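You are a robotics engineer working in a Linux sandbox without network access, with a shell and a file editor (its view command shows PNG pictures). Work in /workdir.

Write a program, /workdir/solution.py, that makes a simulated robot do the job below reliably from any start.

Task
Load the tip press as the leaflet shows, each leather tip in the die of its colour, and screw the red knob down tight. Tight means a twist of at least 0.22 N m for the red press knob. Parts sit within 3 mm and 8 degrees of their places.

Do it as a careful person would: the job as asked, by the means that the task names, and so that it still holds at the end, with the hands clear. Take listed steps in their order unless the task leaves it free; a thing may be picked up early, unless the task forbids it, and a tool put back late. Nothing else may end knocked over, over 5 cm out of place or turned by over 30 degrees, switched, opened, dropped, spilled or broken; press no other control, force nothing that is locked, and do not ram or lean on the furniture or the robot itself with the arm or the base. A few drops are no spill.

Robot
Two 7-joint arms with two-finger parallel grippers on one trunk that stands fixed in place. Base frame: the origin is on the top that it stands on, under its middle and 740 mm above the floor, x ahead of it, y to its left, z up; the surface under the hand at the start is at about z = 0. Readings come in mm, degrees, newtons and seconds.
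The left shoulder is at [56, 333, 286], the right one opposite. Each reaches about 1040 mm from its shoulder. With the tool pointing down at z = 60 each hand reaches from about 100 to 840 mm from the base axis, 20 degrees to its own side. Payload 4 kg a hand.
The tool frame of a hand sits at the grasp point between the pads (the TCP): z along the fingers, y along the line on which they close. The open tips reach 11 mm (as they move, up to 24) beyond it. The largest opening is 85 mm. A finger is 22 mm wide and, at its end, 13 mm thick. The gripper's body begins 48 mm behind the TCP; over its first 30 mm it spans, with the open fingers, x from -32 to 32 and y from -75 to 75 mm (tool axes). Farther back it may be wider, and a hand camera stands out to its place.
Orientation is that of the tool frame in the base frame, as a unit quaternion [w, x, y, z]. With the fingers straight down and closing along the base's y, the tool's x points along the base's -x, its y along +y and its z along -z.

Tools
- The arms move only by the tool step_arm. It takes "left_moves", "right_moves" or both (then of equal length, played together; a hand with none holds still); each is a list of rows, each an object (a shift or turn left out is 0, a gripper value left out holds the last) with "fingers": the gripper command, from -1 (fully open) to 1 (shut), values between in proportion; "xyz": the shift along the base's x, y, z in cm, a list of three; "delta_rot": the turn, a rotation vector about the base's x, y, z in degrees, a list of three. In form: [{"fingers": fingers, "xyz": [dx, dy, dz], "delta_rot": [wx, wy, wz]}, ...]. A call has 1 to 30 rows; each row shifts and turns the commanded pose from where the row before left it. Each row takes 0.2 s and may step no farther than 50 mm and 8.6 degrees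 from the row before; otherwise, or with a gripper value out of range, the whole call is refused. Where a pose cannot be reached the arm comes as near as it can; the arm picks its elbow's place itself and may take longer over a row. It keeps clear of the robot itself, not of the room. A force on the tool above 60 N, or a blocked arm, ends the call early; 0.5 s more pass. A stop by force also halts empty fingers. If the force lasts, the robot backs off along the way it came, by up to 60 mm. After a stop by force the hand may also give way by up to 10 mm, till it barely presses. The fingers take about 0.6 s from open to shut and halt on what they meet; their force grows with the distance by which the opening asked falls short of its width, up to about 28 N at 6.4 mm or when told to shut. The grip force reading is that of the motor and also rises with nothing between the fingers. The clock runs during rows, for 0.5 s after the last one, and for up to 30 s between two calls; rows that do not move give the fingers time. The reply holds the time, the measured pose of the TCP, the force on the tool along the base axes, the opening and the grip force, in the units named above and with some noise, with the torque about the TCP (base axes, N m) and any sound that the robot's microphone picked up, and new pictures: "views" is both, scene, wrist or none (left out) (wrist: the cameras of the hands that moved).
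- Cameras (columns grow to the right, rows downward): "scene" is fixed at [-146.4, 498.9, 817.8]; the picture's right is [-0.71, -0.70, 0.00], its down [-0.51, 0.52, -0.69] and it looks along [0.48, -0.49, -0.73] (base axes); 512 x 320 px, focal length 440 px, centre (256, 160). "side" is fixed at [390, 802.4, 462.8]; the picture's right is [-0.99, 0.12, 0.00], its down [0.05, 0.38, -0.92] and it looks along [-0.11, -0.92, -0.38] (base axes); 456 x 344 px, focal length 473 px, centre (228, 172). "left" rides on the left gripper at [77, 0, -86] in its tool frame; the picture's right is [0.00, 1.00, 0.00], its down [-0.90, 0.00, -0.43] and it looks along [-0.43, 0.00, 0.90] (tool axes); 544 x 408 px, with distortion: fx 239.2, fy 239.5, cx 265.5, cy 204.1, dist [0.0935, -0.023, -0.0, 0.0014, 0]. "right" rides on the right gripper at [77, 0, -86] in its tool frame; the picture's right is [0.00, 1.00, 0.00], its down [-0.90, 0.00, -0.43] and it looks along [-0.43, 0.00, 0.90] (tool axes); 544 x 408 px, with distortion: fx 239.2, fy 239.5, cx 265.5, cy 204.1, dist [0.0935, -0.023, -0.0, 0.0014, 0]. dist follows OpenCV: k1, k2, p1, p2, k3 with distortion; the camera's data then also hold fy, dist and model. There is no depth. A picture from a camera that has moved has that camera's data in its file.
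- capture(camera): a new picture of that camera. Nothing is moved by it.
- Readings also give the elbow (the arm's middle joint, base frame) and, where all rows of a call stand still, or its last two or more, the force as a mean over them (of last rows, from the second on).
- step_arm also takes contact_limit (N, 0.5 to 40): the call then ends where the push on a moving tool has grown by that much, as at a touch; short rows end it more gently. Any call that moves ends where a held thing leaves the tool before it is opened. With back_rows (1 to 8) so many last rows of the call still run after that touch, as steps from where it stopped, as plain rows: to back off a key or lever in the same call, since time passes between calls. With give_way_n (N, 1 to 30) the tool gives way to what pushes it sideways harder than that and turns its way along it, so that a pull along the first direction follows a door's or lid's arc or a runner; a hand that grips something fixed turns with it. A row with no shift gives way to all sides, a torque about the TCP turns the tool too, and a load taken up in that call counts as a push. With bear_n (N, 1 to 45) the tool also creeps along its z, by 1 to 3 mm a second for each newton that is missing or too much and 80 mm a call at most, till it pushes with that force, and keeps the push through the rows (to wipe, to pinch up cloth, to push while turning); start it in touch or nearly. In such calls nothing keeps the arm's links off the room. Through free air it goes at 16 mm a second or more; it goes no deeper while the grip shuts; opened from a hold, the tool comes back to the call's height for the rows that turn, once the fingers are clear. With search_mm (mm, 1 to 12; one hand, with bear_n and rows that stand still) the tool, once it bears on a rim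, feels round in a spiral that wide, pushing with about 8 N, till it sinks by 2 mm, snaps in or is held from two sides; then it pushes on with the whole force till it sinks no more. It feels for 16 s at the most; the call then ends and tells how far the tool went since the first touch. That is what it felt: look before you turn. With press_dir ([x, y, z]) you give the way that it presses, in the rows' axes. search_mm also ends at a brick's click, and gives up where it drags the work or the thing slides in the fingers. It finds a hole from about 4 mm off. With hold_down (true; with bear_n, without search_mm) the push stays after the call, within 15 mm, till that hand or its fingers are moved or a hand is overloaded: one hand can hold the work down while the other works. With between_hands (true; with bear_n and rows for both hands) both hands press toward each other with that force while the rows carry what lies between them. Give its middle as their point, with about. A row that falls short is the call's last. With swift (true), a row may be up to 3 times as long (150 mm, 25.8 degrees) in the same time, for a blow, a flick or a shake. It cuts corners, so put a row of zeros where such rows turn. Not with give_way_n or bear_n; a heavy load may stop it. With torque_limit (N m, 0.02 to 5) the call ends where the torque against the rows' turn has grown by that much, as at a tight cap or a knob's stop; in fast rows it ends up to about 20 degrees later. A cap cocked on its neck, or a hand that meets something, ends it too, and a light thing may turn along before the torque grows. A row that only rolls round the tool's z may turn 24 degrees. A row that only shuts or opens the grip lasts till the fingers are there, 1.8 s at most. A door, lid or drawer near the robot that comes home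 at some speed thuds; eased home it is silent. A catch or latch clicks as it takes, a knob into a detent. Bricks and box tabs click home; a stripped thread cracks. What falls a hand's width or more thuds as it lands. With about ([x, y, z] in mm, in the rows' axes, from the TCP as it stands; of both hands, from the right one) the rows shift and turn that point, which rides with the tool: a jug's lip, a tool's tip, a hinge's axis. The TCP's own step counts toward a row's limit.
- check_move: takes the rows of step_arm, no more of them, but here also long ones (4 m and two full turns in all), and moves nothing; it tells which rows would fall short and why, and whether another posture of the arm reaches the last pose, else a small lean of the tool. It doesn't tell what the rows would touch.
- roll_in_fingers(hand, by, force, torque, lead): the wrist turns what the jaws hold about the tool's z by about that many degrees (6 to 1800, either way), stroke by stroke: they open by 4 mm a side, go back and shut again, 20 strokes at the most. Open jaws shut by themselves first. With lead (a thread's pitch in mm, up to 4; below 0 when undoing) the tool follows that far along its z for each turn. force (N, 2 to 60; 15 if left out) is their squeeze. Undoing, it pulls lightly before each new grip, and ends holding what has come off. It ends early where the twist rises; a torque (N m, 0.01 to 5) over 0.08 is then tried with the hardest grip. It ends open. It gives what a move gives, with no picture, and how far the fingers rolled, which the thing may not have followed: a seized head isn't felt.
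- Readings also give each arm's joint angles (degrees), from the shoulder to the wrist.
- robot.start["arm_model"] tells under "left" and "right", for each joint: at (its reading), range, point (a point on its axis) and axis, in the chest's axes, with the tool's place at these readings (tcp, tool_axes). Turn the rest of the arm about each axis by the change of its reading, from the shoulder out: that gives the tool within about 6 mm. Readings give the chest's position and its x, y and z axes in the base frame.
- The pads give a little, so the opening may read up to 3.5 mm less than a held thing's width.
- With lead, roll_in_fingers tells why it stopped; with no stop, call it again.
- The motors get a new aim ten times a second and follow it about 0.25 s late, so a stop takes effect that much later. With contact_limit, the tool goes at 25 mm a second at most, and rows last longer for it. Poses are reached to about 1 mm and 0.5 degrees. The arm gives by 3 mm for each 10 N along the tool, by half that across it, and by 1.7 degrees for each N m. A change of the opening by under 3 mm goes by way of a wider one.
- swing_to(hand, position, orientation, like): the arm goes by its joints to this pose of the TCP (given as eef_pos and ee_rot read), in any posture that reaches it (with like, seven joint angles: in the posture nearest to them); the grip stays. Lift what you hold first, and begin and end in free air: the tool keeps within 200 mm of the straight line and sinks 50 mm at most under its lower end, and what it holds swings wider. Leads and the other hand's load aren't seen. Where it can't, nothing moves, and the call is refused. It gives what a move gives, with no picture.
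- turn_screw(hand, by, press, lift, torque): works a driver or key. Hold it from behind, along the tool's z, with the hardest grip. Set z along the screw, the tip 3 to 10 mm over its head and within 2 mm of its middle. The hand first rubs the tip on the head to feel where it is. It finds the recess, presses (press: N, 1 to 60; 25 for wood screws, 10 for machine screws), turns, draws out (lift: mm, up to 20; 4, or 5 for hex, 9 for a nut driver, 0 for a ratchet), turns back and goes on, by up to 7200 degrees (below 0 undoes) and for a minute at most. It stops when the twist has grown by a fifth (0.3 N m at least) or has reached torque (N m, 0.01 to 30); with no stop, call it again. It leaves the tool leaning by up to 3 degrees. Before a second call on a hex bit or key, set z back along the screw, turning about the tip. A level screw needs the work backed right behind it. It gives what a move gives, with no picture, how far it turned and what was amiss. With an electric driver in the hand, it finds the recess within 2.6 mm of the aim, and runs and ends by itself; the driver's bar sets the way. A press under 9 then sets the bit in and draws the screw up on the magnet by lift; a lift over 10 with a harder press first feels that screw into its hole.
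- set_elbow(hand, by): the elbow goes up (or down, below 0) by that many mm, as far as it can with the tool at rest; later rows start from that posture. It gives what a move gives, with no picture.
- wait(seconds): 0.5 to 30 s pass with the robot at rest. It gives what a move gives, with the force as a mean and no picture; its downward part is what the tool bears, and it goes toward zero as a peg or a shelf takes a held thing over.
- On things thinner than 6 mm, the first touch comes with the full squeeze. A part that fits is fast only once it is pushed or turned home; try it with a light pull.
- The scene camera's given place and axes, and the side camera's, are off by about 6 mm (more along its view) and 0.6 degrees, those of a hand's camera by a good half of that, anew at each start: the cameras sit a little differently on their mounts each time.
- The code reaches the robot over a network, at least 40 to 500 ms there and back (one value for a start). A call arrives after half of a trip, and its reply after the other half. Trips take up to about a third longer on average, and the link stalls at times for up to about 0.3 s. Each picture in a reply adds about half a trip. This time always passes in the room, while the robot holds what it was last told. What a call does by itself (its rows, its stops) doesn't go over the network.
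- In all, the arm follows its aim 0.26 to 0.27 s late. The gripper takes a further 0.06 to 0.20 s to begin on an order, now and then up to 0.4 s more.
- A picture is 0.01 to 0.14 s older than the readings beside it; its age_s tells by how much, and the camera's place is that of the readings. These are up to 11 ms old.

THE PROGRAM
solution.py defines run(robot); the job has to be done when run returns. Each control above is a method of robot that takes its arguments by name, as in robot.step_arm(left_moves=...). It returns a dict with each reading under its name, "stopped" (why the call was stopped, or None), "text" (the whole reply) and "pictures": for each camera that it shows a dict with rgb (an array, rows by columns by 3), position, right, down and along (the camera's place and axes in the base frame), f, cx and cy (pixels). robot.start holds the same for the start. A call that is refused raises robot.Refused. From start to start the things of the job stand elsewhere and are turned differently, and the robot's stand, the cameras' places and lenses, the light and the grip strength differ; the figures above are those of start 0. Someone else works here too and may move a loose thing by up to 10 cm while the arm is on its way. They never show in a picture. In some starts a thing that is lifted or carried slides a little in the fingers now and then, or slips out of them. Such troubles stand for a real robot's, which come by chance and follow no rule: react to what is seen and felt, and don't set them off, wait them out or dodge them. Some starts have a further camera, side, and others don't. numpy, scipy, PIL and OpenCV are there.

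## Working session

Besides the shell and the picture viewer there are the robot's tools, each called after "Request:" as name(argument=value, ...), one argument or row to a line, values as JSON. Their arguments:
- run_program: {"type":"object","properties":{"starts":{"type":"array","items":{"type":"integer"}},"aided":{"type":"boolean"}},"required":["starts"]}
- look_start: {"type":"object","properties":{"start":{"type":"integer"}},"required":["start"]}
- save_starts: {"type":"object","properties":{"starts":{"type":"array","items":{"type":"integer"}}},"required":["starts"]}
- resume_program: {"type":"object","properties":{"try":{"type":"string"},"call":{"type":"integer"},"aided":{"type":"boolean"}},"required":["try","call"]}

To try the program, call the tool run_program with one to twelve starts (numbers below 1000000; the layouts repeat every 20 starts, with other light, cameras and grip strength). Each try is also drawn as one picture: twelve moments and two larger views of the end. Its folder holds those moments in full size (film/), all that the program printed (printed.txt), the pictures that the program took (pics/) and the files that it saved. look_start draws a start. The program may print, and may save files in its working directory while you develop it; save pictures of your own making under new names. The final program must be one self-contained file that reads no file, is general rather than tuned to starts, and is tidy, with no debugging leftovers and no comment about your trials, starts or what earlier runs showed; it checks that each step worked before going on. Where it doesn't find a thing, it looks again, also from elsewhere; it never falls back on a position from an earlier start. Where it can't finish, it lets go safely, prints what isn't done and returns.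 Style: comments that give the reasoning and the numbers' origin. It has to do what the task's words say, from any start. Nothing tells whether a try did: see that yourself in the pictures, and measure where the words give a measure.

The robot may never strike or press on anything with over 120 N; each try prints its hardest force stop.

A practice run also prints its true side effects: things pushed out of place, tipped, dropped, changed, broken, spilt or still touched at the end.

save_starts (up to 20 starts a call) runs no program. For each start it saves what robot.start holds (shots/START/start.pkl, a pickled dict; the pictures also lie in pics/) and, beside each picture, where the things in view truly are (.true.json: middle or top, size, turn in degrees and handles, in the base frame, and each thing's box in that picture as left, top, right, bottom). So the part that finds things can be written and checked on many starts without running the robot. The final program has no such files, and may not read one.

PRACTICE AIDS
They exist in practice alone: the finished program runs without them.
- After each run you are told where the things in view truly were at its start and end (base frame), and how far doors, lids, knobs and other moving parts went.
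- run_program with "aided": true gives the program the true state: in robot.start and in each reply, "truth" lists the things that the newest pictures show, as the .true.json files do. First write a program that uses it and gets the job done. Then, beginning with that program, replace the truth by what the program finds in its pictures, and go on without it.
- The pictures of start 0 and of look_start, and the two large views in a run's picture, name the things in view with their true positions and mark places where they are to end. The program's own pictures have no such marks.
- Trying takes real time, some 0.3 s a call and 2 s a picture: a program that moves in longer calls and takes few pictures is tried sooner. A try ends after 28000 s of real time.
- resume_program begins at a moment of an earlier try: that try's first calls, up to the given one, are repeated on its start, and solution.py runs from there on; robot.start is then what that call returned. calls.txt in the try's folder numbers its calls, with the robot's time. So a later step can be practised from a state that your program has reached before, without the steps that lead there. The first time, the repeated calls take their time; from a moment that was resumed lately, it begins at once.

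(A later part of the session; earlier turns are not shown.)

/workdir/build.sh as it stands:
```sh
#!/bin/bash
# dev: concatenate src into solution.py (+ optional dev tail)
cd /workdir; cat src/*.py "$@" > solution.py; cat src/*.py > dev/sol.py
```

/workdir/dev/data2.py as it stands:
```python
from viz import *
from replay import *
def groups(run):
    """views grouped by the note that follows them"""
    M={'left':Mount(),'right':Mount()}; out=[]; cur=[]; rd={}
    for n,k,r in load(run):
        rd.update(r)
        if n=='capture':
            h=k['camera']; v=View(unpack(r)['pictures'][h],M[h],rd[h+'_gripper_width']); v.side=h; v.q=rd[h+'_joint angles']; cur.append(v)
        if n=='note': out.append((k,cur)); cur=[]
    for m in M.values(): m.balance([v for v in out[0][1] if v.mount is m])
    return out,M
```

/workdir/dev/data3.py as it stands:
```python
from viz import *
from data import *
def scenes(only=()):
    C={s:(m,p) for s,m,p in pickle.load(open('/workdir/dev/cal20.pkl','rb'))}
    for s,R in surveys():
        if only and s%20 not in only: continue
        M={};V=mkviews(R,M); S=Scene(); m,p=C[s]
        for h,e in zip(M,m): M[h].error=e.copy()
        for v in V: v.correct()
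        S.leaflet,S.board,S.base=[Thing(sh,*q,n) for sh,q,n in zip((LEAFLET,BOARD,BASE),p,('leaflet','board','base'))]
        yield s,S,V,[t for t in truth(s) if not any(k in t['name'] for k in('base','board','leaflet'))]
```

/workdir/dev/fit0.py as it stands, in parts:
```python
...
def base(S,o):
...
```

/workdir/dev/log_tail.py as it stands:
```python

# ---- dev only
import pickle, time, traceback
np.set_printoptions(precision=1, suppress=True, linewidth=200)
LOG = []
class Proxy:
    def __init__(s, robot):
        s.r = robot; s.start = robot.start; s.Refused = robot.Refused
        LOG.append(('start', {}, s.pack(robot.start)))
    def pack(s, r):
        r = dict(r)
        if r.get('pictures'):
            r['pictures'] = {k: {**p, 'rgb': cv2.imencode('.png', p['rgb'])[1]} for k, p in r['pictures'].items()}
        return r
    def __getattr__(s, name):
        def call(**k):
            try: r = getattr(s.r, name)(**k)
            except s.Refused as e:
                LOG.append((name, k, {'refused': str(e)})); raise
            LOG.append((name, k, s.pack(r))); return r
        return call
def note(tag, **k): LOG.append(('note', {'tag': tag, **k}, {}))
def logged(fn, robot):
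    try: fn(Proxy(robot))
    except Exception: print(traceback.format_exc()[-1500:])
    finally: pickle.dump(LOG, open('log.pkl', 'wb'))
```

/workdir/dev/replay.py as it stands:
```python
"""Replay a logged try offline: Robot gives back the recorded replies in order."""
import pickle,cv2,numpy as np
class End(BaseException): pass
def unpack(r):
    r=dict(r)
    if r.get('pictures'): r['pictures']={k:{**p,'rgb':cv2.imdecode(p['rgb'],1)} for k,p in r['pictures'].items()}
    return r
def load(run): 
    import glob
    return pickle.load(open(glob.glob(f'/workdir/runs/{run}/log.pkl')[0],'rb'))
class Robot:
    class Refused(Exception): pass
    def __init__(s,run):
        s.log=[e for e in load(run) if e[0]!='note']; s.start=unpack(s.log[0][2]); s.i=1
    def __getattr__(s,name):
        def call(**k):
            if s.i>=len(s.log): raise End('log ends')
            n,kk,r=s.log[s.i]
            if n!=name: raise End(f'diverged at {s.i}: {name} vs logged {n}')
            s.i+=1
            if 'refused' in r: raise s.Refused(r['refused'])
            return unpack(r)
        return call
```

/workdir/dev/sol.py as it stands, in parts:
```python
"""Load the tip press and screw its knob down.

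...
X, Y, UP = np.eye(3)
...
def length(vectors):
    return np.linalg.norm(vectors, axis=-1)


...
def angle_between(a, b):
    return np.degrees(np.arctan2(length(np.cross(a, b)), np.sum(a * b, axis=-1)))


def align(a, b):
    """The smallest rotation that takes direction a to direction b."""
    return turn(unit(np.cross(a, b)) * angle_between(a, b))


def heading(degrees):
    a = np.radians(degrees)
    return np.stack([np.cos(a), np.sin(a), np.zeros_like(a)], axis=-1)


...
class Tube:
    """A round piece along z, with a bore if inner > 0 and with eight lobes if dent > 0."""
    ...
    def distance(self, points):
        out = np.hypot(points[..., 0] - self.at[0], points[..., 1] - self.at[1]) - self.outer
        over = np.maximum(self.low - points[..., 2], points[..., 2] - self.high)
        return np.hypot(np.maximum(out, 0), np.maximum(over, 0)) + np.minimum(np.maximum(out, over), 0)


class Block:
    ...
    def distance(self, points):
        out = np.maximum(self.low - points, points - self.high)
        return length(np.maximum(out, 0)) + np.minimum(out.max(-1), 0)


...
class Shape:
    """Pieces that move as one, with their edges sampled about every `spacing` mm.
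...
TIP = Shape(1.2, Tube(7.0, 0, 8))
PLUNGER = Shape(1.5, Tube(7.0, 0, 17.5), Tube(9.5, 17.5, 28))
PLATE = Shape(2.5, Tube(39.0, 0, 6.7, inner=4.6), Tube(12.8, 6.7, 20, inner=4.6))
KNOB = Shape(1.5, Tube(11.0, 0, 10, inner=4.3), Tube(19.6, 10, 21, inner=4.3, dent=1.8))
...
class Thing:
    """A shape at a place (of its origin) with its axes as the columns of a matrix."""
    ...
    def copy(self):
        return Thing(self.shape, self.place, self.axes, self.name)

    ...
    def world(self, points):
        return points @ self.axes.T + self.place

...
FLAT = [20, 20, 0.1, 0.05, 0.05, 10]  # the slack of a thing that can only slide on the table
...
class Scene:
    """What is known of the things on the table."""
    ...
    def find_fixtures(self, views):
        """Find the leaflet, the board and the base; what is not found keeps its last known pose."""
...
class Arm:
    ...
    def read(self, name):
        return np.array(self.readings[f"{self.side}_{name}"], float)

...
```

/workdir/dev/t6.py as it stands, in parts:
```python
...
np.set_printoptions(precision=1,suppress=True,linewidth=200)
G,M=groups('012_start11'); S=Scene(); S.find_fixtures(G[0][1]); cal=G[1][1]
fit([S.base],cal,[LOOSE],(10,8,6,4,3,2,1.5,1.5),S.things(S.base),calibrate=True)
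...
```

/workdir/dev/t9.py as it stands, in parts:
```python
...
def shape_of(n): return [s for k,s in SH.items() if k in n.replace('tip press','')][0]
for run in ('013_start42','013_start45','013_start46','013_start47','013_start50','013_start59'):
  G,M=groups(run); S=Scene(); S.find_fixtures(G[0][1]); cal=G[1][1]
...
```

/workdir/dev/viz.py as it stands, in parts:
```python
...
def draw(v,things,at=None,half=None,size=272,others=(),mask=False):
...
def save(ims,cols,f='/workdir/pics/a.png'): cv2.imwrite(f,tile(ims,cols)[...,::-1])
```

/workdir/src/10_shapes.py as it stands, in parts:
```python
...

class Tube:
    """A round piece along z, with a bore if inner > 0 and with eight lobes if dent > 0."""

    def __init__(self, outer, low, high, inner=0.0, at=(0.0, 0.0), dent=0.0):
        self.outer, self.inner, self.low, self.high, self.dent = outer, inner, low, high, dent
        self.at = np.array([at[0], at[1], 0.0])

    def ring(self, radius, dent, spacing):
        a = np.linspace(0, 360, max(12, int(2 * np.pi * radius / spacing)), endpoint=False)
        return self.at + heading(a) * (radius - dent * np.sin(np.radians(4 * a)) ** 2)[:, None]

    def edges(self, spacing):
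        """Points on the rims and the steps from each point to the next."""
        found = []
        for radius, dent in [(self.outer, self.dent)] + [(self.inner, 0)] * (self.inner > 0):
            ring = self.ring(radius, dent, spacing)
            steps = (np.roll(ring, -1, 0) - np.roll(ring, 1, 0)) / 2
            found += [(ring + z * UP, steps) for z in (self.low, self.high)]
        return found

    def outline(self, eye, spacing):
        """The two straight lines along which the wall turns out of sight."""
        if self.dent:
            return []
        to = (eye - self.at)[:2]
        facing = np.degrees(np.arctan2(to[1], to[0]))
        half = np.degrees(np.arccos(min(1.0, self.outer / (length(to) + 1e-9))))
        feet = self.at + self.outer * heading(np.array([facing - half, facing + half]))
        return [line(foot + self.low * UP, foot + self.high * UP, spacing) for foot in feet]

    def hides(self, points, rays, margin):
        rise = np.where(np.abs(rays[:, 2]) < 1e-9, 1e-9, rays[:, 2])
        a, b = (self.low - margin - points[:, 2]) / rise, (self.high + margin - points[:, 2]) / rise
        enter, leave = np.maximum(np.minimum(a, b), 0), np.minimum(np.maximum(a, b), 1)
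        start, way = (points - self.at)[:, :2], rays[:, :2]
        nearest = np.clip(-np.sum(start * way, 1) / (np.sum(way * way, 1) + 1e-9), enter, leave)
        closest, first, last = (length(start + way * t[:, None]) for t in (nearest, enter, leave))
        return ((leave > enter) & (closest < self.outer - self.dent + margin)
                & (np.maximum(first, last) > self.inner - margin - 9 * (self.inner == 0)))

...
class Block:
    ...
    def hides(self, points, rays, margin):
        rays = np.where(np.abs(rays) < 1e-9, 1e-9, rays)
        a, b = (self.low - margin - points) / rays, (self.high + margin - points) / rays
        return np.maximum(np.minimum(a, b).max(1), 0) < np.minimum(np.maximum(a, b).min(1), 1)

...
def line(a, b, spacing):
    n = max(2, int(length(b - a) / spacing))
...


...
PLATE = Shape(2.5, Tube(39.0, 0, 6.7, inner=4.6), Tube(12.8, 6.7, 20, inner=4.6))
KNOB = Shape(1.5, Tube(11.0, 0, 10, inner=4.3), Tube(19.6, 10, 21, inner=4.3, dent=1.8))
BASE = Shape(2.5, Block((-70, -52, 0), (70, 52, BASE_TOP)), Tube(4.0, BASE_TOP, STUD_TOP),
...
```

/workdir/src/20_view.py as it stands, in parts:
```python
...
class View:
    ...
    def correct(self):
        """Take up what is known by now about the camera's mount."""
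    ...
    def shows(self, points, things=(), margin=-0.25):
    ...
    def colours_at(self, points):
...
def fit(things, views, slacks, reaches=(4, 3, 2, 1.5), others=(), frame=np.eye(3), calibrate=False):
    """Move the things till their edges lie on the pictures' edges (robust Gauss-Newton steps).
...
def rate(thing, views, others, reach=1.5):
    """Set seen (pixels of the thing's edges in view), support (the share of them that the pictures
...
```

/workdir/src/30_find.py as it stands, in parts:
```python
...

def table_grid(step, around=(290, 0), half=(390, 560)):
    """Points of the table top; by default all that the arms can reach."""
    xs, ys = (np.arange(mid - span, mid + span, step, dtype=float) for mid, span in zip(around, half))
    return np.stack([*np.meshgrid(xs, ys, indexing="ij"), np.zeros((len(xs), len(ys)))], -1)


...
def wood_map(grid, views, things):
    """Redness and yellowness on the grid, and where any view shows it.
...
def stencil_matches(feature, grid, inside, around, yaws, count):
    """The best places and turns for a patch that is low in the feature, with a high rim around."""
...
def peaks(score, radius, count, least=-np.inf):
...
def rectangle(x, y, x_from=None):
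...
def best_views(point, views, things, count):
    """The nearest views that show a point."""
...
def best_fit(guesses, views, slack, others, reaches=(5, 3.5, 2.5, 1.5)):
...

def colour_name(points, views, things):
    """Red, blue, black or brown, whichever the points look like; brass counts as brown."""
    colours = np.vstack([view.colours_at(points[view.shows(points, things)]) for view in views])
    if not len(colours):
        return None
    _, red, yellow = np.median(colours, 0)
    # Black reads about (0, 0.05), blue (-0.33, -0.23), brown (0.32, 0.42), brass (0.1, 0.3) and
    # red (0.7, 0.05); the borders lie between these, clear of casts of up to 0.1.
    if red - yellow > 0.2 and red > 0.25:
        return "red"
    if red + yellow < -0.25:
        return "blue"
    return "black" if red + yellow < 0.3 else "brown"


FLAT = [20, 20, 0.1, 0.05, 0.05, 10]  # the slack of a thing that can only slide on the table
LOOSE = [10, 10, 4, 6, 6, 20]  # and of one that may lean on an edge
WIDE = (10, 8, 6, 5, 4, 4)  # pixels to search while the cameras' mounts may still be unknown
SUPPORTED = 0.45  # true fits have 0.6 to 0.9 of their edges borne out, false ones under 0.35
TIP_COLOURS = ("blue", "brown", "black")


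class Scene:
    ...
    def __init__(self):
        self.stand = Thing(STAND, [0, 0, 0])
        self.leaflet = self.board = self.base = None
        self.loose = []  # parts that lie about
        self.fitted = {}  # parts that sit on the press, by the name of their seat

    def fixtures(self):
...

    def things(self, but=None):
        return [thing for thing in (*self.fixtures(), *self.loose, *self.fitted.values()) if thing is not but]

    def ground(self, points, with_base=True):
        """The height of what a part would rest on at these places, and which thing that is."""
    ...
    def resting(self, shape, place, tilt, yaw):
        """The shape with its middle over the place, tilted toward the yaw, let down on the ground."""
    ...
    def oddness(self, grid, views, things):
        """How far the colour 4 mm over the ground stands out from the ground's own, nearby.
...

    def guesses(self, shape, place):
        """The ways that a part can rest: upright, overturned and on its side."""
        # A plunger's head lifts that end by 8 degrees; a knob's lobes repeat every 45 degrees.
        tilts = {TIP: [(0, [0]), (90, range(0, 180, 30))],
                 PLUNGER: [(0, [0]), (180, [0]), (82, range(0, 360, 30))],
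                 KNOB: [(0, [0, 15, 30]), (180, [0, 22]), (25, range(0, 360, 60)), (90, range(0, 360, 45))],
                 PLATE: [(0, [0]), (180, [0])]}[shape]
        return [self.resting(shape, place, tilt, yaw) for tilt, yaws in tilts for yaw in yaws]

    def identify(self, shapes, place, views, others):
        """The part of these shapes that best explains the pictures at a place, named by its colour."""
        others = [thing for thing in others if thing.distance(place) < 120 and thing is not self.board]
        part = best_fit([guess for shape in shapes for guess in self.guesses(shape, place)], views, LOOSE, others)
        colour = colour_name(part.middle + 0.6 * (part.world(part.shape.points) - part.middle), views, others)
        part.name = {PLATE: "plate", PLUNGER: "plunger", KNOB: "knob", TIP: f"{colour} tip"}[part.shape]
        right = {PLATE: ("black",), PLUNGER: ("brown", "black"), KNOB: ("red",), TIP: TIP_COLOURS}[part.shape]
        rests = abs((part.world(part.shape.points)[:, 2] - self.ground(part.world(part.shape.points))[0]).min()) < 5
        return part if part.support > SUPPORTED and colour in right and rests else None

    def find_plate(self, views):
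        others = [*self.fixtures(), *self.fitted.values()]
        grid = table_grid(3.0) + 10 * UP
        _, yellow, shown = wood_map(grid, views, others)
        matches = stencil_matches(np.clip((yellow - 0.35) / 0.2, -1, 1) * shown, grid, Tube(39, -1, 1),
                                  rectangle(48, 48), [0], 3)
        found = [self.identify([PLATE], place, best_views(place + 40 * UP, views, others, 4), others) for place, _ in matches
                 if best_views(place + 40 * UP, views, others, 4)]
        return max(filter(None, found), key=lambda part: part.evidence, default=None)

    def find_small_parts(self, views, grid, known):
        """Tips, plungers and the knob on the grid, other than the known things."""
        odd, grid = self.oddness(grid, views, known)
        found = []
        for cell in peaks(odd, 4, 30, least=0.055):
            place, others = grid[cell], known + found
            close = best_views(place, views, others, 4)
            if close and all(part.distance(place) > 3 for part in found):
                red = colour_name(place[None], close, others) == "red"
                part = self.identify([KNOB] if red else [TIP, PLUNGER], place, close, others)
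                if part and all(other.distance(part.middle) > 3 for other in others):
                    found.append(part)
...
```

```bash
cd /workdir && python3 - <<'EOF'
p='src/30_find.py'; s=open(p).read()
a=s.index("def colour_name("); b=s.index("FLAT = [20")
s=s[:a]+'''def colours_of(points, views, things):
    return np.vstack([view.colours_at(points[view.shows(points, things)]) for view in views])


def colour_name(colours):
    """Red, blue, black or brown, whichever most of the colours look like."""
    _, red, yellow = np.median(colours, 0) if len(colours) else np.zeros(3)
    # Black reads about (0.04, 0.01), blue (-0.34, -0.26), brown (0.33, 0.39) and red (0.7, 0.05).
    if red - yellow > 0.25 and red > 0.3:
        return "red"
    if red + yellow < -0.25:
        return "blue"
    return "black" if red + yellow < 0.35 else "brown"


def part_name(part, views, others):
    """What the part is called, or None if its colour does not go with its shape."""
    colours = colours_of(part.middle + 0.6 * (part.world(part.shape.points) - part.middle), views, others)
    if not len(colours):
        return None
    colour = colour_name(colours)
    if part.shape is TIP:
        return f"{colour} tip" if colour in TIP_COLOURS else None
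    if part.shape is KNOB:
        return "knob" if colour == "red" else None
    if colour in ("red", "blue"):
        return None
    # Steel mirrors what is around it. Brass glares in part, but the rest is yellower than 0.3,
    # while the board's paper label stays near 0.2.
    return "plate" if part.shape is PLATE else "plunger" if np.percentile(colours[:, 2], 75) > 0.25 else None


'''+s[b:]
s=s.replace('''SUPPORTED = 0.45  # true fits have 0.6 to 0.9 of their edges borne out, false ones under 0.35
TIP_COLOURS = ("blue", "brown", "black")
''','''SUPPORTED = 0.45  # true fits have 0.55 to 0.9 of their edges borne out, false ones mostly under 0.4
EVIDENT = 50.0  # a tip in three far views has 70 px of evidence, a fleck of shadow under 40
TIP_COLOURS = ("blue", "brown", "black")


class Seat:
    """Where a part belongs: its place in the base's frame, and the height of the mouth that leads there."""

    def __init__(self, name, shape, place, mouth):
        self.name, self.shape, self.place, self.mouth = name, shape, place, mouth

    def part(self, base):
        return Thing(self.shape, base.world(self.place), base.axes, self.name)
''')
s=s.replace('''        self.fitted = {}  # parts that sit on the press, by the name of their seat
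''','''        self.suspects = []  # places that look odd, though no part could be made out there
        self.filled = []  # seats that have their part
''')
s=s.replace('''    def things(self, but=None):
        return [thing for thing in (*self.fixtures(), *self.loose, *self.fitted.values()) if thing is not but]
''','''    def fitted(self):
        return [seat.part(self.base) for seat in self.filled]

    def things(self, but=None):
        return [thing for thing in (*self.fixtures(), *self.loose, *self.fitted()) if thing is not but]
''')
a=s.index("    def guesses(self")
s=s[:a]+'''    def guesses(self, shape, place):
        """The ways that a part can rest: upright, overturned, on its side or aslant on an edge."""
        # A plunger's head lifts that end by 8 degrees; a knob's lobes repeat every 45 degrees.
        tilts = {TIP: [(0, [0]), (90, range(0, 180, 30))],
                 PLUNGER: [(0, [0]), (180, [0]), (82, range(0, 360, 20))],
                 KNOB: [(0, [0, 15, 30]), (180, [0, 22]), (25, range(0, 360, 50)), (90, range(0, 360, 45))],
                 PLATE: [(0, [0]), (180, [0]), (12, range(0, 360, 60))]}[shape]
        return [self.resting(shape, place, tilt, yaw) for tilt, yaws in tilts for yaw in yaws]

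    def identify(self, shapes, place, views, others):
        """The part of these shapes that best explains the pictures at a place, if any does."""
        views = best_views(place, views, others, 4)
        if not views:
            return None
        others = [thing for thing in others if thing.distance(place) < 120 and thing is not self.board]
        # The place is good to about 6 mm, so that is how far the search for edges reaches at first.
        reach = np.clip(6 * views[0].focal[0] / length(views[0].eye - place), 4, 8)
        part = best_fit([guess for shape in shapes for guess in self.guesses(shape, place)], views, LOOSE, others, (reach, 0.7 * reach, 3))
        fit([part], views, [LOOSE], (3, 2, 1.5, 1.5), others)
        part.name = part_name(part, views, others)
        return part if part.name and part.support > SUPPORTED and part.evidence > EVIDENT else None

    def find_plate(self, views, area, known):
        """The plate is a grey disc on wood."""
        grid = table_grid(3.0, *area) + 10 * UP
        _, yellow, shown = wood_map(grid, views, [thing for thing in known if thing is not self.board])
        matches = stencil_matches(np.clip((yellow - 0.35) / 0.2, -1, 1) * shown, grid, Tube(39, -1, 1), rectangle(48, 48), [0], 3)
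        found = [self.identify([PLATE], place + 25 * UP, views, known) for place, _ in matches]
        return sorted(filter(None, found), key=lambda part: -part.evidence)[:1]

    def odd_spots(self, views, area, known):
        """The middles of compact odd patches, the most striking first; the ground's edges give streaks."""
        odd, grid = self.oddness(table_grid(2.0, *area), views, known)
        across = np.round(13 * heading(np.arange(0, 180, 15))[:, :2]).astype(int)  # 26 mm: past any small part's rim
        streak = np.max([np.minimum(np.roll(odd, cells, (0, 1)), np.roll(odd, -cells, (0, 1))) for cells in across], 0)
        spots = []
        for cell in peaks(odd - streak, 5, 24, least=0.06):  # the faintest part, a brown tip, has 0.09
            patches = cv2.connectedComponents(np.uint8((odd > 0.55 * odd[cell]) & (length(grid - grid[cell]) < 32)))[1]
            patch = grid[patches == patches[cell]]
            spots += [patch.mean(0)] + [grid[cell]] * int(length(patch.mean(0) - grid[cell]) > 8)
        return spots

    def find_parts(self, views, area=TABLE):
        """Replace what is known of the loose parts in an area by what the views show there."""
        fixed = [*self.fixtures(), *self.fitted()]

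        def covered(place, margin):
            return np.all(np.abs(place[:2] - area[0]) < np.subtract(area[1], margin)) and best_views(place + 15 * UP, views, fixed, 1)

        self.loose = [part for part in self.loose if not covered(part.middle, part.shape.size + 10)]
        self.suspects = [place for place in self.suspects if not covered(place, 10)]
        if not any(part.shape is PLATE and covered(part.middle, -50) for part in self.loose):
            self.loose = self.find_plate(views, area, self.things()) + self.loose
        for place in self.odd_spots(views, area, self.things()):
            if covered(place, 10) and all(part.distance(place) > 8 for part in self.loose):
                red = colour_name(colours_of(place[None], views, fixed)) == "red"
                part = self.identify([KNOB] if red else [TIP, PLUNGER], place, views, self.things())
                if part and all(other.distance(part.middle) > 2 for other in self.things(self.board)):
                    self.loose.insert(0, part)
                else:
                    self.suspects.append(place)
'''
s=s.replace('''def table_grid(step, around=(290, 0), half=(390, 560)):
    """Points of the table top; by default all that the arms can reach."""
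''','''TABLE = ((290, 0), (390, 560))  # the middle and half the size of the area that the arms can reach


def table_grid(step, around=TABLE[0], half=TABLE[1]):
''')
open(p,'w').write(s)
EOF
./build.sh dev/log_tail.py dev/collect_tail.py; cd dev; cat > t16.py <<'EOF'
from data3 import *
import time,sys
np.set_printoptions(precision=1,suppress=True,linewidth=200)
def compare(P,T,tol=4):
    o='';used=set()
    for g in T:
        c=sorted([p for p in P if length(p.middle-g['centre'])<15],key=lambda p:length(p.middle-g['centre']))
        if not c: o+=f"\n   MISSING {g['name']} {g['centre']} {g.get('tilt')}"; continue
        p=c[0]; used.add(id(p)); e=length(p.middle-g['centre']); tl=angle_between(p.axis,UP); dt=abs(tl-g.get('tilt',0))
        if p.shape is TIP: dt=min(dt,abs(180-dt))
        if not(all(w in g['name'] for w in p.name.split()) and e<tol and dt<12): o+=f"\n   WRONG {g['name']} {g['centre']} {g.get('tilt')} as {p.name} e{e:.1f} tilt{tl:.0f} s{p.support:.2f} ev{p.evidence:.0f}"
    return o,[p for p in P if id(p) not in used]
if __name__=='__main__':
  for s,S,V,T in scenes([int(a) for a in sys.argv[1:]]):
    t0=time.time(); S.find_parts(V); o,F=compare(S.loose,T)
    for p in F: o+=f'\n   FALSE {p.name} {p.middle} tilt{angle_between(p.axis,UP):.0f} s{p.support:.2f} ev{p.evidence:.0f}'
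    print(s%20,f't{time.time()-t0:.0f} susp{len(S.suspects)}',o,flush=True)
EOF
export OMP_NUM_THREADS=1 OPENBLAS_NUM_THREADS=1; (python3 t16.py 0 1 2 3 4 5 6 7 8 9 > o1.txt 2>&1 & python3 t16.py 10 11 12 13 14 15 16 17 18 19 > o2.txt 2>&1; wait); cat o1.txt o2.txt
```

```text
0 t13 susp19 
1 t11 susp18 
   WRONG brass plunger [397.0, -2.0, 23.0] 0 as plunger e3.8 tilt168 s0.53 ev80
   WRONG black leather tip [431.0, -71.0, 4.0] 0 as black tip e1.3 tilt13 s0.77 ev96
2 t10 susp14 
   MISSING brass plunger [473.0, -159.0, 9.0] 82
   MISSING brass plunger [320.0, 163.0, 14.0] 0
3 t14 susp21 
4 t13 susp20 
   WRONG red press knob [154.0, -108.0, 11.0] 0 as knob e3.3 tilt13 s0.67 ev220
5 t12 susp21 
   WRONG brass plunger [209.0, -112.0, 23.0] 0 as plunger e2.6 tilt169 s0.52 ev80
   FALSE brown tip [ 194.1 -164.5   12.9] tilt6 s0.86 ev98
6 t13 susp19 
7 t11 susp19 
8 t12 susp18 
   WRONG brass plunger [394.0, -7.0, 14.0] 0 as plunger e9.4 tilt157 s0.51 ev63
   WRONG red press knob [183.0, -312.0, 11.0] 0 as knob e4.7 tilt14 s0.68 ev152
9 t13 susp19 
   WRONG black leather tip [394.0, -125.0, 13.0] 0 as black tip e1.6 tilt22 s0.79 ev90
10 t14 susp23 
   WRONG brass plunger [301.0, 177.0, 14.0] 0 as plunger e4.2 tilt169 s0.45 ev74
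   WRONG brass plunger [163.0, -111.0, 14.0] 0 as plunger e2.8 tilt167 s0.50 ev68
   WRONG brass plunger [200.0, 82.0, 9.0] 82 as plunger e9.7 tilt85 s0.70 ev182
11 t13 susp20 
   WRONG red press knob [153.0, 138.0, 11.0] 0 as knob e2.5 tilt16 s0.62 ev180
12 t11 susp16 
13 t12 susp19 
   WRONG brass plunger [263.0, -71.0, 23.0] 0 as plunger e4.0 tilt173 s0.54 ev130
14 t13 susp23 
15 t14 susp23 
   WRONG black leather tip [423.0, 145.0, 4.0] 0 as black tip e1.5 tilt12 s0.81 ev77
   WRONG brass plunger [305.0, 75.0, 23.0] 0 as plunger e2.2 tilt173 s0.51 ev103
16 t11 susp19 
   WRONG brass plunger [338.0, 40.0, 23.0] 0 as plunger e4.7 tilt170 s0.57 ev114
   WRONG black leather tip [314.0, -37.0, 13.0] 0 as black tip e4.4 tilt9 s0.88 ev120
17 t15 susp20 
   WRONG brass plunger [272.0, 112.0, 23.0] 0 as plunger e3.3 tilt168 s0.47 ev94
18 t12 susp20 
19 t13 susp22 
   MISSING brass plunger [225.0, 180.0, 23.0] 0
   WRONG brass plunger [186.0, 215.0, 9.0] 82 as plunger e10.7 tilt171 s0.61 ev117
```

```bash
cd /workdir/dev && cat > data4.py <<'EOF'
from data2 import *
SH={'tip':TIP,'plunger':PLUNGER,'plate':PLATE,'knob':KNOB}
def shape_of(n): return [s for k,s in SH.items() if k in n.replace('tip press','')][0]
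RUNS=('013_start42','013_start45','013_start46','013_start47','013_start50','013_start59','012_start11')
def calibrated(run):
  G,M=groups(run); S=Scene(); S.find_fixtures(G[0][1]); V=G[0][1]+G[1][1]
  fit([S.base,S.board],V,[LOOSE,FLAT],(10,8,6,4,3,2,1.5,1.5),[S.stand,S.leaflet],calibrate=True)
  for k,W in G:
      for v in W: v.correct()
  T={}
  for n,k,r in load(run):
      for t in r.get('truth') or []:
          if not any(k in t['name'] for k in('base','board','leaflet')): T.setdefault((t['name'],tuple(np.round(np.array(t['centre'])/8))),t)
  return S,G,V,list(T.values())
EOF
cat > t17.py <<'EOF'
from data4 import *
ims=[];k2=[]
for run in RUNS[1:5:3]+RUNS[5:6]:
    S,G,V,T=calibrated(run); A=[v for k,W in G for v in W]
    for t in T:
        c=np.array(t['centre'],float)
        if 'plunger' in t['name'] and not t.get('tilt') and len(ims)<12:
            W=best_views(c,A,S.things(),4); p=S.resting(PLUNGER,c,0,0); fit([p],W,[[3,3,1,.1,.1,1]],(3,2,1.5),S.things())
            print(round(p.support,2),(p.middle-c).round(1),end=';')
            ims+=[draw(v,[p],c,22,250) for v in W[:3]]
        if 'knob' in t['name'] and len(k2)<6:
            W=best_views(c,A,S.things(),2); p=S.identify([KNOB],c,W,S.things())
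            k2+=[draw(v,[p],c,26,250) for v in W[:2]]
save(ims[:12]+k2,6)
EOF
python3 t17.py
```

```text
0.71 [ 1.2 -0.1  0.4];0.72 [-0.3  0.7  0.3];0.61 [ 0.2  0.7 -1.1];0.58 [ 0.3  0.6 -0.5];
```

View /workdir/pics/a.png

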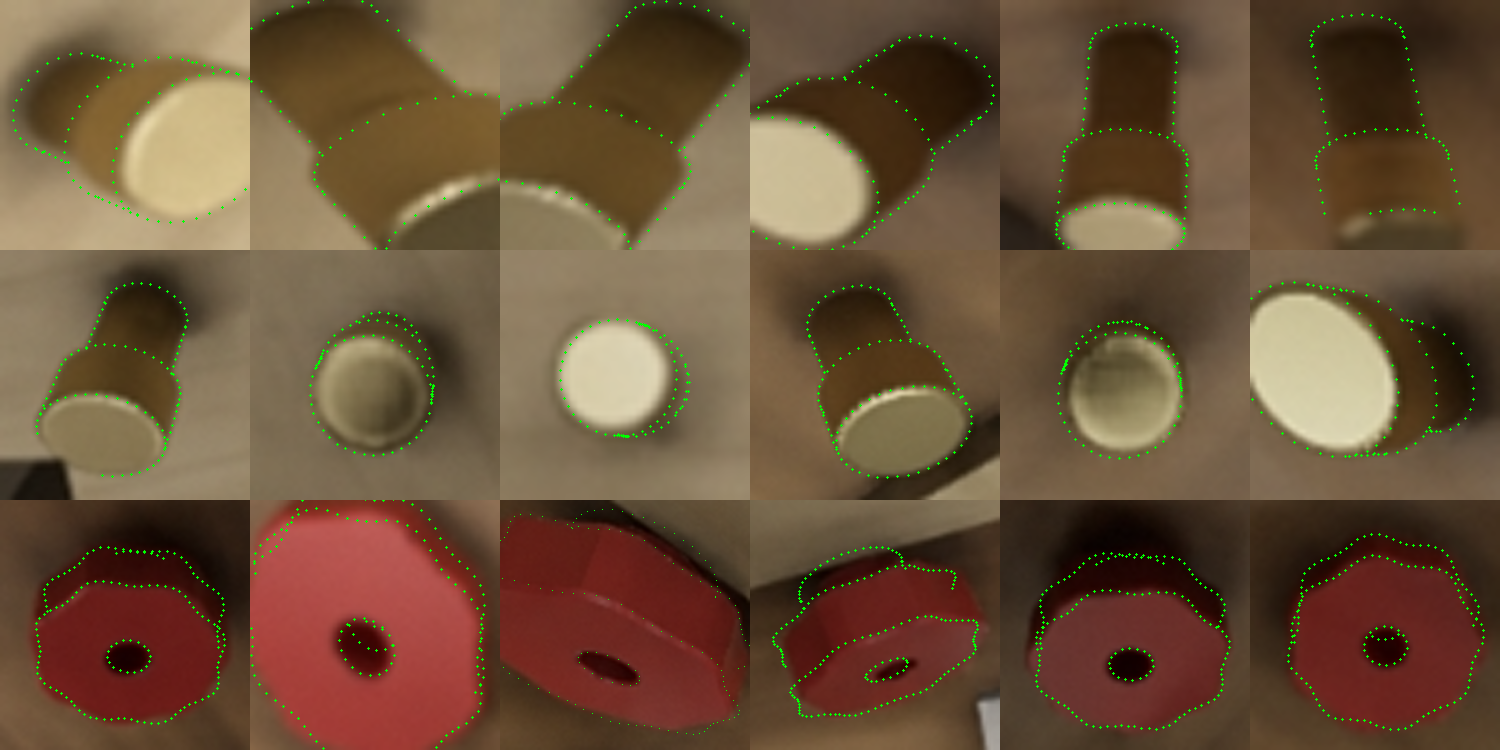

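```bash
cd /workdir/dev && cat > t18.py <<'EOF'
from data4 import *
import sol
np.set_printoptions(precision=2,suppress=True,linewidth=200)
D=[]
for run in RUNS:
    S,G,V,T=calibrated(run)
    for k,W in G[2:]:
        if 'knob' in k['truth']['name'] and W:
            c=np.array(k['truth']['centre'],float); p=S.identify([KNOB],c,W,S.things())
            if p: D.append((p,W,[t for t in S.things() if t is not S.board],c))
class T2(Tube):
    power=2
    def ring(self, radius, dent, spacing):
        a = np.linspace(0, 360, max(12, int(2 * np.pi * radius / spacing)), endpoint=False)
        return self.at + heading(a) * (radius - dent * np.abs(np.sin(np.radians(4 * a))) ** T2.power)[:, None]
def score(x,keep=False):
    T2.power=x[6]
    sh=Shape(1.5,Tube(x[0],0,x[1],inner=x[5]),T2(x[2],x[1],x[3],inner=x[5],dent=x[4])); e=0;E=[]
    for p,W,O,c in D:
        q=Thing(sh,p.place,p.axes); fit([q],W,[LOOSE],(2,1.5,1.5),O); e+=q.support; E.append(np.r_[q.middle-c,q.place[2],angle_between(q.axis,UP)])
        if keep: p.place,p.axes=q.place,q.axes
    if keep: print(np.array(E))
    return e/len(D)
x=np.array([11,10,19.6,21,1.8,4.3,2]); st=np.array([1,1,.4,.5,.4,.2,.5]); best=score(x); print(best)
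for it in range(4):
    for i in range(7):
        for sg in(1,-1):
            while True:
                y=x.copy(); y[i]+=sg*st[i]
                if y[6]<.4: break
                s=score(y)
                if s>best+.001: best,x=s,y
                else: break
    st*=.7; print(x,round(best,3))
score(x,True)
EOF
time python3 t18.py
```

```text
Traceback (most recent call last):
  File "/workdir/dev/t18.py", line 24, in <module>
    x=np.array([11,10,19.6,21,1.8,4.3,2]); st=np.array([1,1,.4,.5,.4,.2,.5]); best=score(x); print(best)
                                                                                   ~~~~~^^^
  File "/workdir/dev/t18.py", line 18, in score
    sh=Shape(1.5,Tube(x[0],0,x[1],inner=x[5]),T2(x[2],x[1],x[3],inner=x[5],dent=x[4])); e=0;E=[]
  File "/workdir/dev/sol.py", line 140, in __init__
    self.edges = [edge for piece in pieces for edge in piece.edges(spacing)]
                                                       ~~~~~~~~~~~^^^^^^^^^
  File "/workdir/dev/sol.py", line 72, in edges
    for radius, dent in [(self.outer, self.dent)] + [(self.inner, 0)] * (self.inner > 0):
                                                    ~~~~~~~~~~~~~~~~~~^~~~~~~~~~~~~~~~~~
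TypeError: can't multiply sequence by non-int of type 'numpy.bool'

real	0m30.962s
user	0m36.016s
sys	0m0.656s
```

```bash
cd /workdir/dev && sed -i 's/^    T2.power=x\[6\]/    x=x.tolist(); T2.power=x[6]/' t18.py && time python3 t18.py
```

```text
0.6267830902782837
[13.   9.  20.4 21.   1.4  4.3  0.5] 0.75
[12.3   9.   20.4  21.    1.4   4.16  0.5 ] 0.755
[12.3   9.   20.4  20.75  1.4   4.16  0.5 ] 0.756
[12.3   9.   20.4  20.75  1.4   4.16  0.5 ] 0.756
[[-0.04 -0.8  -1.32 -0.7   1.43]
 [ 0.28 -0.55 -1.79 -1.17  1.67]
 [ 0.34 -1.24 -1.65  7.97  1.31]
 [-0.88 -0.01 -1.46 -0.83  0.36]
 [ 0.74  0.23 -0.95  4.09 29.  ]
 [-0.44  0.96 -1.11 -0.49  1.37]
 [ 1.15  0.18 -1.6  -0.97  1.06]]
real	0m36.773s
user	0m41.860s
sys	0m0.600s
```

```bash
cd /workdir && python3 - <<'EOF'
p='src/10_shapes.py'; s=open(p).read()
a=s.index("class Tube:"); b=s.index("    def hides(self, points, rays, margin):")
s=s[:a]+'''class Tube:
    """A piece along z: round, or else with so many flat sides, and with a bore if inner > 0."""

    def __init__(self, outer, low, high, inner=0.0, at=(0.0, 0.0), sides=0):
        self.outer, self.inner, self.low, self.high, self.sides = outer, inner, low, high, sides
        self.at = np.array([at[0], at[1], 0.0])
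        self.core = outer * np.cos(np.pi / sides) if sides else outer

    def ring(self, radius, spacing):
        return self.at + radius * heading(np.linspace(0, 360, max(12, int(2 * np.pi * radius / spacing)), endpoint=False))

    def edges(self, spacing):
        """Points on the rims and the steps from each point to the next."""
        rims = []
        for radius in [self.outer] * (not self.sides) + [self.inner] * (self.inner > 0):
            ring = self.ring(radius, spacing)
            rims.append((ring, (np.roll(ring, -1, 0) - np.roll(ring, 1, 0)) / 2))
        corners = self.at + self.outer * heading(np.linspace(0, 360, self.sides + 1))
        rims += [line(a, b, spacing) for a, b in zip(corners, corners[1:])]
        return [(points + z * UP, steps) for points, steps in rims for z in (self.low, self.high)]

    def outline(self, eye, spacing):
        """The two straight lines along which a round wall turns out of sight."""
        if self.sides:
            return []
        to = (eye - self.at)[:2]
        facing = np.degrees(np.arctan2(to[1], to[0]))
        half = np.degrees(np.arccos(min(1.0, self.outer / (length(to) + 1e-9))))
        feet = self.at + self.outer * heading(np.array([facing - half, facing + half]))
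        return [line(foot + self.low * UP, foot + self.high * UP, spacing) for foot in feet]

'''+s[b:]
s=s.replace("(closest < self.outer - self.dent + margin)","(closest < self.core + margin)")
s=s.replace("KNOB = Shape(1.5, Tube(11.0, 0, 10, inner=4.3), Tube(19.6, 10, 21, inner=4.3, dent=1.8))","KNOB = Shape(1.5, Tube(12.5, 0, 9, inner=4.2), Tube(20.6, 9, 21, inner=4.2, sides=8))")
open(p,'w').write(s)
p='src/30_find.py'; s=open(p).read()
s=s.replace('''        part.name = part_name(part, views, others)
''','''        # Slight tilts are noise: the smaller the part, the less well its tilt shows.
        if angle_between(part.axis, UP) < 140 / part.shape.size:
            part.axes = align(part.axis, UP) @ part.axes
            fit([part], views, [LEVEL], (2, 1.5), others)
        part.name = part_name(part, views, others)
''')
s=s.replace("LOOSE = [10, 10, 4, 6, 6, 20]  # and of one that may lean on an edge","LEVEL = [10, 10, 2, 0.05, 0.05, 10]  # of one whose height is to be measured too\nLOOSE = [10, 10, 4, 6, 6, 20]  # and of one that may lean on an edge")
s=s.replace("a knob's lobes repeat","a knob's corners repeat")
open(p,'w').write(s)
EOF
./build.sh dev/log_tail.py dev/collect_tail.py; cd dev; cat > t19.py <<'EOF'
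from data4 import *
from t16 import compare
import sys,time
for run in RUNS[int(sys.argv[1])::2]:
    S,G,V,T=calibrated(run); t0=time.time()
    S.find_parts(V); o,F=compare(S.loose,T)
    for p in F: o+=f'\n   FALSE {p.name} {p.middle} s{p.support:.2f} ev{p.evidence:.0f}'
    print(run,f't{time.time()-t0:.0f}',o)
    for k,W in G[2:]:
        if not W: continue
        t=k['truth']; c=np.array(t['centre'],float); t0=time.time(); old=list(S.loose)
        S.find_parts(W,(c[:2],(110,110))); new=[p for p in S.loose if p not in old]
        o,F=compare(S.loose,[g for g in T if np.abs(g['centre']-c).max()<85],2.5)
        F=compare(new,T)[1]
        for p in F: o+=f'\n   FALSE {p.name} {p.middle} s{p.support:.2f} ev{p.evidence:.0f}'
        p=min(S.loose,key=lambda p:length(p.middle-c))
        print('  close',t['name'],t.get('tilt'),f'{angle_between(p.axis,UP):.0f} s{p.support:.2f} t{time.time()-t0:.0f}',p.middle-c,o)
EOF
export OMP_NUM_THREADS=1 OPENBLAS_NUM_THREADS=1; (python3 t19.py 0 > o1.txt 2>&1 & python3 t19.py 1 > o2.txt 2>&1; wait); cat o1.txt o2.txt
```

```text
013_start42 t11 
  close brass plunger 82 84 s0.63 t1 [-0.6 -0.2 -0.1] 
  close brown leather tip 0 0 s0.89 t2 [-0.9  0.8 -0.9] 
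  close black leather tip 0 0 s0.82 t2 [-0.3  0.4 -0.2] 
  close pressure plate 10 9 s0.64 t1 [2.  0.9 0.2] 
  close red press knob 0 0 s0.73 t2 [-0.2 -0.3 -1.5] 
013_start46 t17 
   WRONG brass plunger [259.0, 303.0, 14.0] 0 as plunger e4.3 tilt167 s0.48 ev77
   WRONG brass plunger [105.0, 249.0, 9.0] 82 as plunger e6.4 tilt71 s0.54 ev97
  close brown leather tip 90 93 s0.84 t2 [-0.1 -1.6 -1. ] 
   MISSING brass plunger [259.0, 303.0, 14.0] 0
  close brass plunger 82 81 s0.66 t2 [-0.6 -1.6 -1.3] 
  close black leather tip 0 0 s0.85 t2 [-0.7 -0.8 -0.8] 
  close red press knob 0 0 s0.72 t3 [-0.1 -0.8 -1.7] 
013_start50 t17 
  close brown leather tip 0 0 s0.78 t1 [-0.4 -0.2 -1.4] 
  close black leather tip 0 0 s0.88 t1 [-0.2 -0.6 -1.1] 
  close brass plunger 82 84 s0.71 t2 [-0.9  0.  -3.7] 
   WRONG brass plunger [200.0, 82.0, 9.0] 82 as plunger e3.8 tilt84 s0.71 ev140
  close pressure plate 8 7 s0.61 t0 [-0.1  0.3 -0.3] 
  close red press knob 30 29 s0.72 t1 [ 0.6 -0.1 -0.9] 
012_start11 t14 
  close brown leather tip 180 0 s0.77 t1 [ 0.  -0.5 -2. ] 
  close black leather tip 0 128 s0.75 t2 [-0.6 -0.8 -0.6] 
   WRONG black leather tip [329.0, 200.0, 13.0] 0 as black tip e1.1 tilt128 s0.75 ev69
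  close brass plunger 180 179 s0.78 t1 [ 0.9 -0.  -1.3] 
  close red press knob 0 0 s0.72 t1 [ 1.1  0.  -1.9] 
013_start45 t16 
   WRONG brass plunger [209.0, -112.0, 23.0] 0 as plunger e1.5 tilt172 s0.55 ev121
  close black leather tip 0 21 s0.68 t2 [ 0.6 -0.2 -1.9] 
   WRONG black leather tip [299.0, 114.0, 13.0] 0 as black tip e2.0 tilt21 s0.68 ev59
  close red press knob 0 0 s0.75 t2 [-0.1 -0.4 -1.9] 
  close brown leather tip 0 0 s0.86 t1 [ 0.1 -0.1 -1.5] 
013_start47 t16 
  close brown leather tip 0 0 s0.73 t1 [-1.2 -0.2 -0.8] 
  close black leather tip 0 24 s0.65 t2 [-1.3  0.6 -1.6] 
   WRONG black leather tip [299.0, 66.0, 13.0] 0 as black tip e2.1 tilt24 s0.65 ev55
  close red press knob 0 0 s0.72 t1 [-1.2 -0.2 -1.6] 
013_start59 t13 
  close brown leather tip 0 0 s0.75 t1 [-0.7 -0.6 -0.8] 
  close black leather tip 0 22 s0.66 t2 [-0.8 -0.2 -1.7] 
   WRONG black leather tip [278.0, 87.0, 13.0] 0 as black tip e1.9 tilt22 s0.66 ev58
  close brass plunger 82 84 s0.68 t1 [-0.  -0.  -0.6] 
  close red press knob 0 0 s0.73 t2 [-0.8  1.3 -1.2] 
```

```bash
cd /workdir && python3 - <<'EOF'
p='src/30_find.py'; s=open(p).read()
a=s.index("    def guesses(self"); b=s.index("    def find_plate(")
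s=s[:a]+'''    def guesses(self, shape, place):
        """The ways that a part can rest on level ground: upright, overturned and on its side."""
        # A plunger's head lifts that end by 8 degrees; a knob's corners repeat every 45 degrees.
        tilts = {TIP: [(0, [0]), (90, range(0, 180, 30))],
                 PLUNGER: [(0, [0]), (180, [0]), (82, range(0, 360, 20))],
                 KNOB: [(0, [0, 15, 30]), (180, [0, 15, 30]), (90, range(0, 360, 45))],
                 PLATE: [(0, [0]), (180, [0])]}[shape]
        return [self.resting(shape, place, tilt, yaw) for tilt, yaws in tilts for yaw in yaws]

    def identify(self, shapes, place, views, others):
        """The part of these shapes that best explains the pictures at a place, if any does."""
        views = best_views(place, views, others, 4)
        if not views:
            return None
        others = [thing for thing in others if thing.distance(place) < 120 and thing is not self.board]
        # The place is good to about 7 mm, so that is how far the search for edges reaches at first.
        reach = np.clip(7 * views[0].focal[0] / length(views[0].eye - place), 5, 9)
        reaches = (reach, 0.7 * reach, 3, 1.5)
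        part = best_fit([guess for shape in shapes for guess in self.guesses(shape, place)], views, FLAT, others, reaches)
        fit([part], views, [FLAT], (3, 2, 1.5), others)
        # It may also lean on an edge, but has to fit clearly better so: shadows feign tilts.
        tilt = {PLATE: 10, KNOB: 25}.get(part.shape)
        leaning = [part.copy()] + [self.resting(part.shape, place, tilt, yaw) for yaw in range(0, 360, 50) if tilt]
        leaning = best_fit(leaning, views, LOOSE, others, (*reaches[:3], 2, 1.5, 1.5))
        rim = part.middle + heading(np.arange(0, 360, 30.0)) * (part.shape.size + 3)
        uneven = self.ground(rim)[1].any() and np.ptp(self.ground(rim)[0]) > 0.5
        if leaning.support > part.support + (0.05 if uneven else 0.2):
            part = leaning
        part.name = part_name(part, views, others)
        return part if part.name and part.support > SUPPORTED and part.evidence > EVIDENT else None

'''+s[b:]
s=s.replace("LEVEL = [10, 10, 2, 0.05, 0.05, 10]  # of one whose height is to be measured too\n","")
s=s.replace("EVIDENT = 50.0  # a tip in three far views has 70 px of evidence, a fleck of shadow under 40","EVIDENT = 35.0  # a tip in two views has 50 px of evidence or more, a fleck of shadow rarely 30")
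a=s.index("    def find_parts(")
s=s[:a]+'''    def find_parts(self, views, area=TABLE):
        """Bring what is known of the loose parts in an area up to date; gives those found anew."""
        fixed = [*self.fixtures(), *self.fitted()]

        def inside(place, margin):
            return np.all(np.abs(place[:2] - area[0]) < np.subtract(area[1], margin))

        old = [part for part in self.loose if inside(part.middle, part.shape.size + 10)]
        outside = [part for part in self.loose if part not in old]
        found = []
        if not any(part.shape is PLATE and inside(part.middle, -50) for part in outside):
            found = self.find_plate(views, area, fixed + outside)
        self.suspects = [place for place in self.suspects if not inside(place, 10)]
        for place in self.odd_spots(views, area, fixed + outside + found):
            known = fixed + outside + found
            if inside(place, 10) and all(part.distance(place) > 8 for part in outside + found):
                red = colour_name(colours_of(place[None], views, fixed)) == "red"
                part = self.identify([KNOB] if red else [TIP, PLUNGER], place, views, known)
                if part and all(other.distance(part.middle) > 2 for other in known if other is not self.board):
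                    found.append(part)
                else:
                    self.suspects.append(place)
        self.loose = found + outside
        # A part known before is forgotten only where the views show well that it is gone.
        for part in old:
            rate(part, views, fixed + found, 2.5)
            if all(new.distance(part.middle) > 6 for new in found) and (part.seen < 60 or part.support > 0.35):
                self.loose.append(part)
        return found
'''
open(p,'w').write(s)
EOF
./build.sh dev/log_tail.py dev/collect_tail.py; cd dev; export OMP_NUM_THREADS=1 OPENBLAS_NUM_THREADS=1; (python3 t19.py 0 > o1.txt 2>&1 & python3 t19.py 1 > o2.txt 2>&1; wait); cat o1.txt o2.txt;  (python3 t16.py 0 1 2 3 4 5 6 7 8 9 > o1.txt 2>&1 & python3 t16.py 10 11 12 13 14 15 16 17 18 19 > o2.txt 2>&1; wait); cat o1.txt o2.txt
```

```text
013_start42 t15 
  close brass plunger 82 82 s0.62 t2 [-0.7 -0.2 -0.1] 
  close brown leather tip 0 0 s0.85 t2 [-0.6  0.6 -0.1] 
   FALSE black tip [236.2  85.8  15.4] s0.51 ev35
  close black leather tip 0 0 s0.82 t2 [-0.3  0.4 -0. ] 
  close pressure plate 10 9 s0.64 t1 [1.9 0.8 0.2] 
  close red press knob 0 0 s0.71 t2 [ 0.3 -0.5 -0.6] 
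013_start46 t21 
  close brown leather tip 90 90 s0.80 t3 [ 0.4 -0.9 -0. ] 
  close brass plunger 82 82 s0.64 t3 [-0.  -1.7 -0.1] 
   FALSE black tip [184.7 155.   12.5] s0.60 ev49
  close black leather tip 0 0 s0.81 t2 [-0.4 -0.7 -0.1] 
  close red press knob 0 0 s0.71 t3 [ 0.2 -0.9 -1.2] 
013_start50 t19 
   FALSE black tip [233.3  21.2   9.5] s0.46 ev40
   FALSE black tip [233.  111.4   5.7] s0.48 ev49
  close brown leather tip 0 0 s0.62 t2 [-1.  -0.6 -0.1] 
  close black leather tip 0 0 s0.80 t1 [ 0.1 -0.5 -0.1] 
  close brass plunger 82 82 s0.55 t3 [ 0.1 -3.6 -0.1] 
   WRONG brass plunger [200.0, 82.0, 9.0] 82 as plunger e3.6 tilt82 s0.55 ev77
  close pressure plate 8 8 s0.64 t1 [ 0.5 -0.1 -0.2] 
  close red press knob 30 29 s0.72 t1 [ 0.6 -0.1 -0.9] 
012_start11 t17 
  close brown leather tip 180 0 s0.61 t1 [-1.  -1.2 -0.1] 
  close black leather tip 0 0 s0.77 t2 [-0.4 -0.7 -0.7] 
  close brass plunger 180 180 s0.73 t2 [ 0.4  0.2 -0.1] 
  close red press knob 0 0 s0.66 t2 [ 0.9  0.8 -0.6] 
013_start45 t22 
   WRONG brass plunger [209.0, -112.0, 23.0] 0 as plunger e1.1 tilt180 s0.51 ev99
  close black leather tip 0 0 s0.71 t3 [ 0.2 -0.5 -0.4] 
  close red press knob 0 0 s0.67 t2 [-0.   0.4 -0.7] 
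   FALSE black tip [152.6  89.   15.5] s0.63 ev50
  close brown leather tip 0 0 s0.83 t1 [ 0.4 -0.1 -0.6] 
013_start47 t18 
  close brown leather tip 0 0 s0.67 t1 [-0.7  0.3 -0. ] 
  close black leather tip 0 0 s0.71 t3 [-0.9  0.2 -0.3] 
  close red press knob 0 0 s0.70 t1 [-0.9  0.3 -0.7] 
013_start59 t16 
  close brown leather tip 0 0 s0.70 t2 [-0.4 -0.4 -0.1] 
   FALSE black tip [181.8  86.3  16. ] s0.73 ev41
  close black leather tip 0 0 s0.77 t2 [-0.5 -0.6 -0.1] 
  close brass plunger 82 82 s0.65 t2 [ 0.2  0.2 -0.1] 
  close red press knob 0 0 s0.71 t2 [-0.8  1.  -0.6] 
0 t16 susp18 
   FALSE black tip [236.5 133.9  15.8] tilt90 s0.53 ev44
1 t14 susp19 
2 t15 susp11 
   FALSE black tip [237.3 101.6  12.6] tilt0 s0.53 ev55
   FALSE black tip [233.9  26.9  12.6] tilt0 s0.46 ev36
3 t19 susp22 
4 t17 susp18 
   FALSE black tip [234.2 110.5  13.4] tilt0 s0.49 ev44
5 t17 susp22 
   FALSE brown tip [ 194.1 -164.4   13.4] tilt0 s0.83 ev93
6 t17 susp20 
7 t14 susp20 
8 t16 susp19 
9 t18 susp19 
   FALSE black tip [233.4 116.9  16.4] tilt90 s0.66 ev82
10 t17 susp22 
   FALSE black tip [233.6 111.3   7.2] tilt5 s0.55 ev61
11 t18 susp21 
12 t16 susp17 
   FALSE black tip [245.9  64.6  12.7] tilt0 s0.49 ev43
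13 t15 susp18 
   MISSING brass plunger [251.0, 270.0, 14.0] 0
   FALSE black tip [244.4  61.9  12.8] tilt0 s0.51 ev49
   FALSE black tip [237.5 149.5   8.4] tilt5 s0.53 ev53
14 t18 susp24 
15 t19 susp24 
16 t16 susp20 
   MISSING brass plunger [215.0, 267.0, 14.0] 0
17 t18 susp19 
   FALSE black tip [234.  159.2  13.1] tilt0 s0.49 ev45
18 t16 susp21 
   FALSE black tip [234.1 257.6  12.8] tilt0 s0.55 ev65
19 t17 susp25 
   MISSING brass plunger [185.0, 124.0, 23.0] 0
   MISSING brass plunger [225.0, 180.0, 23.0] 0
   WRONG brass plunger [186.0, 215.0, 9.0] 82 as plunger e6.0 tilt82 s0.59 ev114
```

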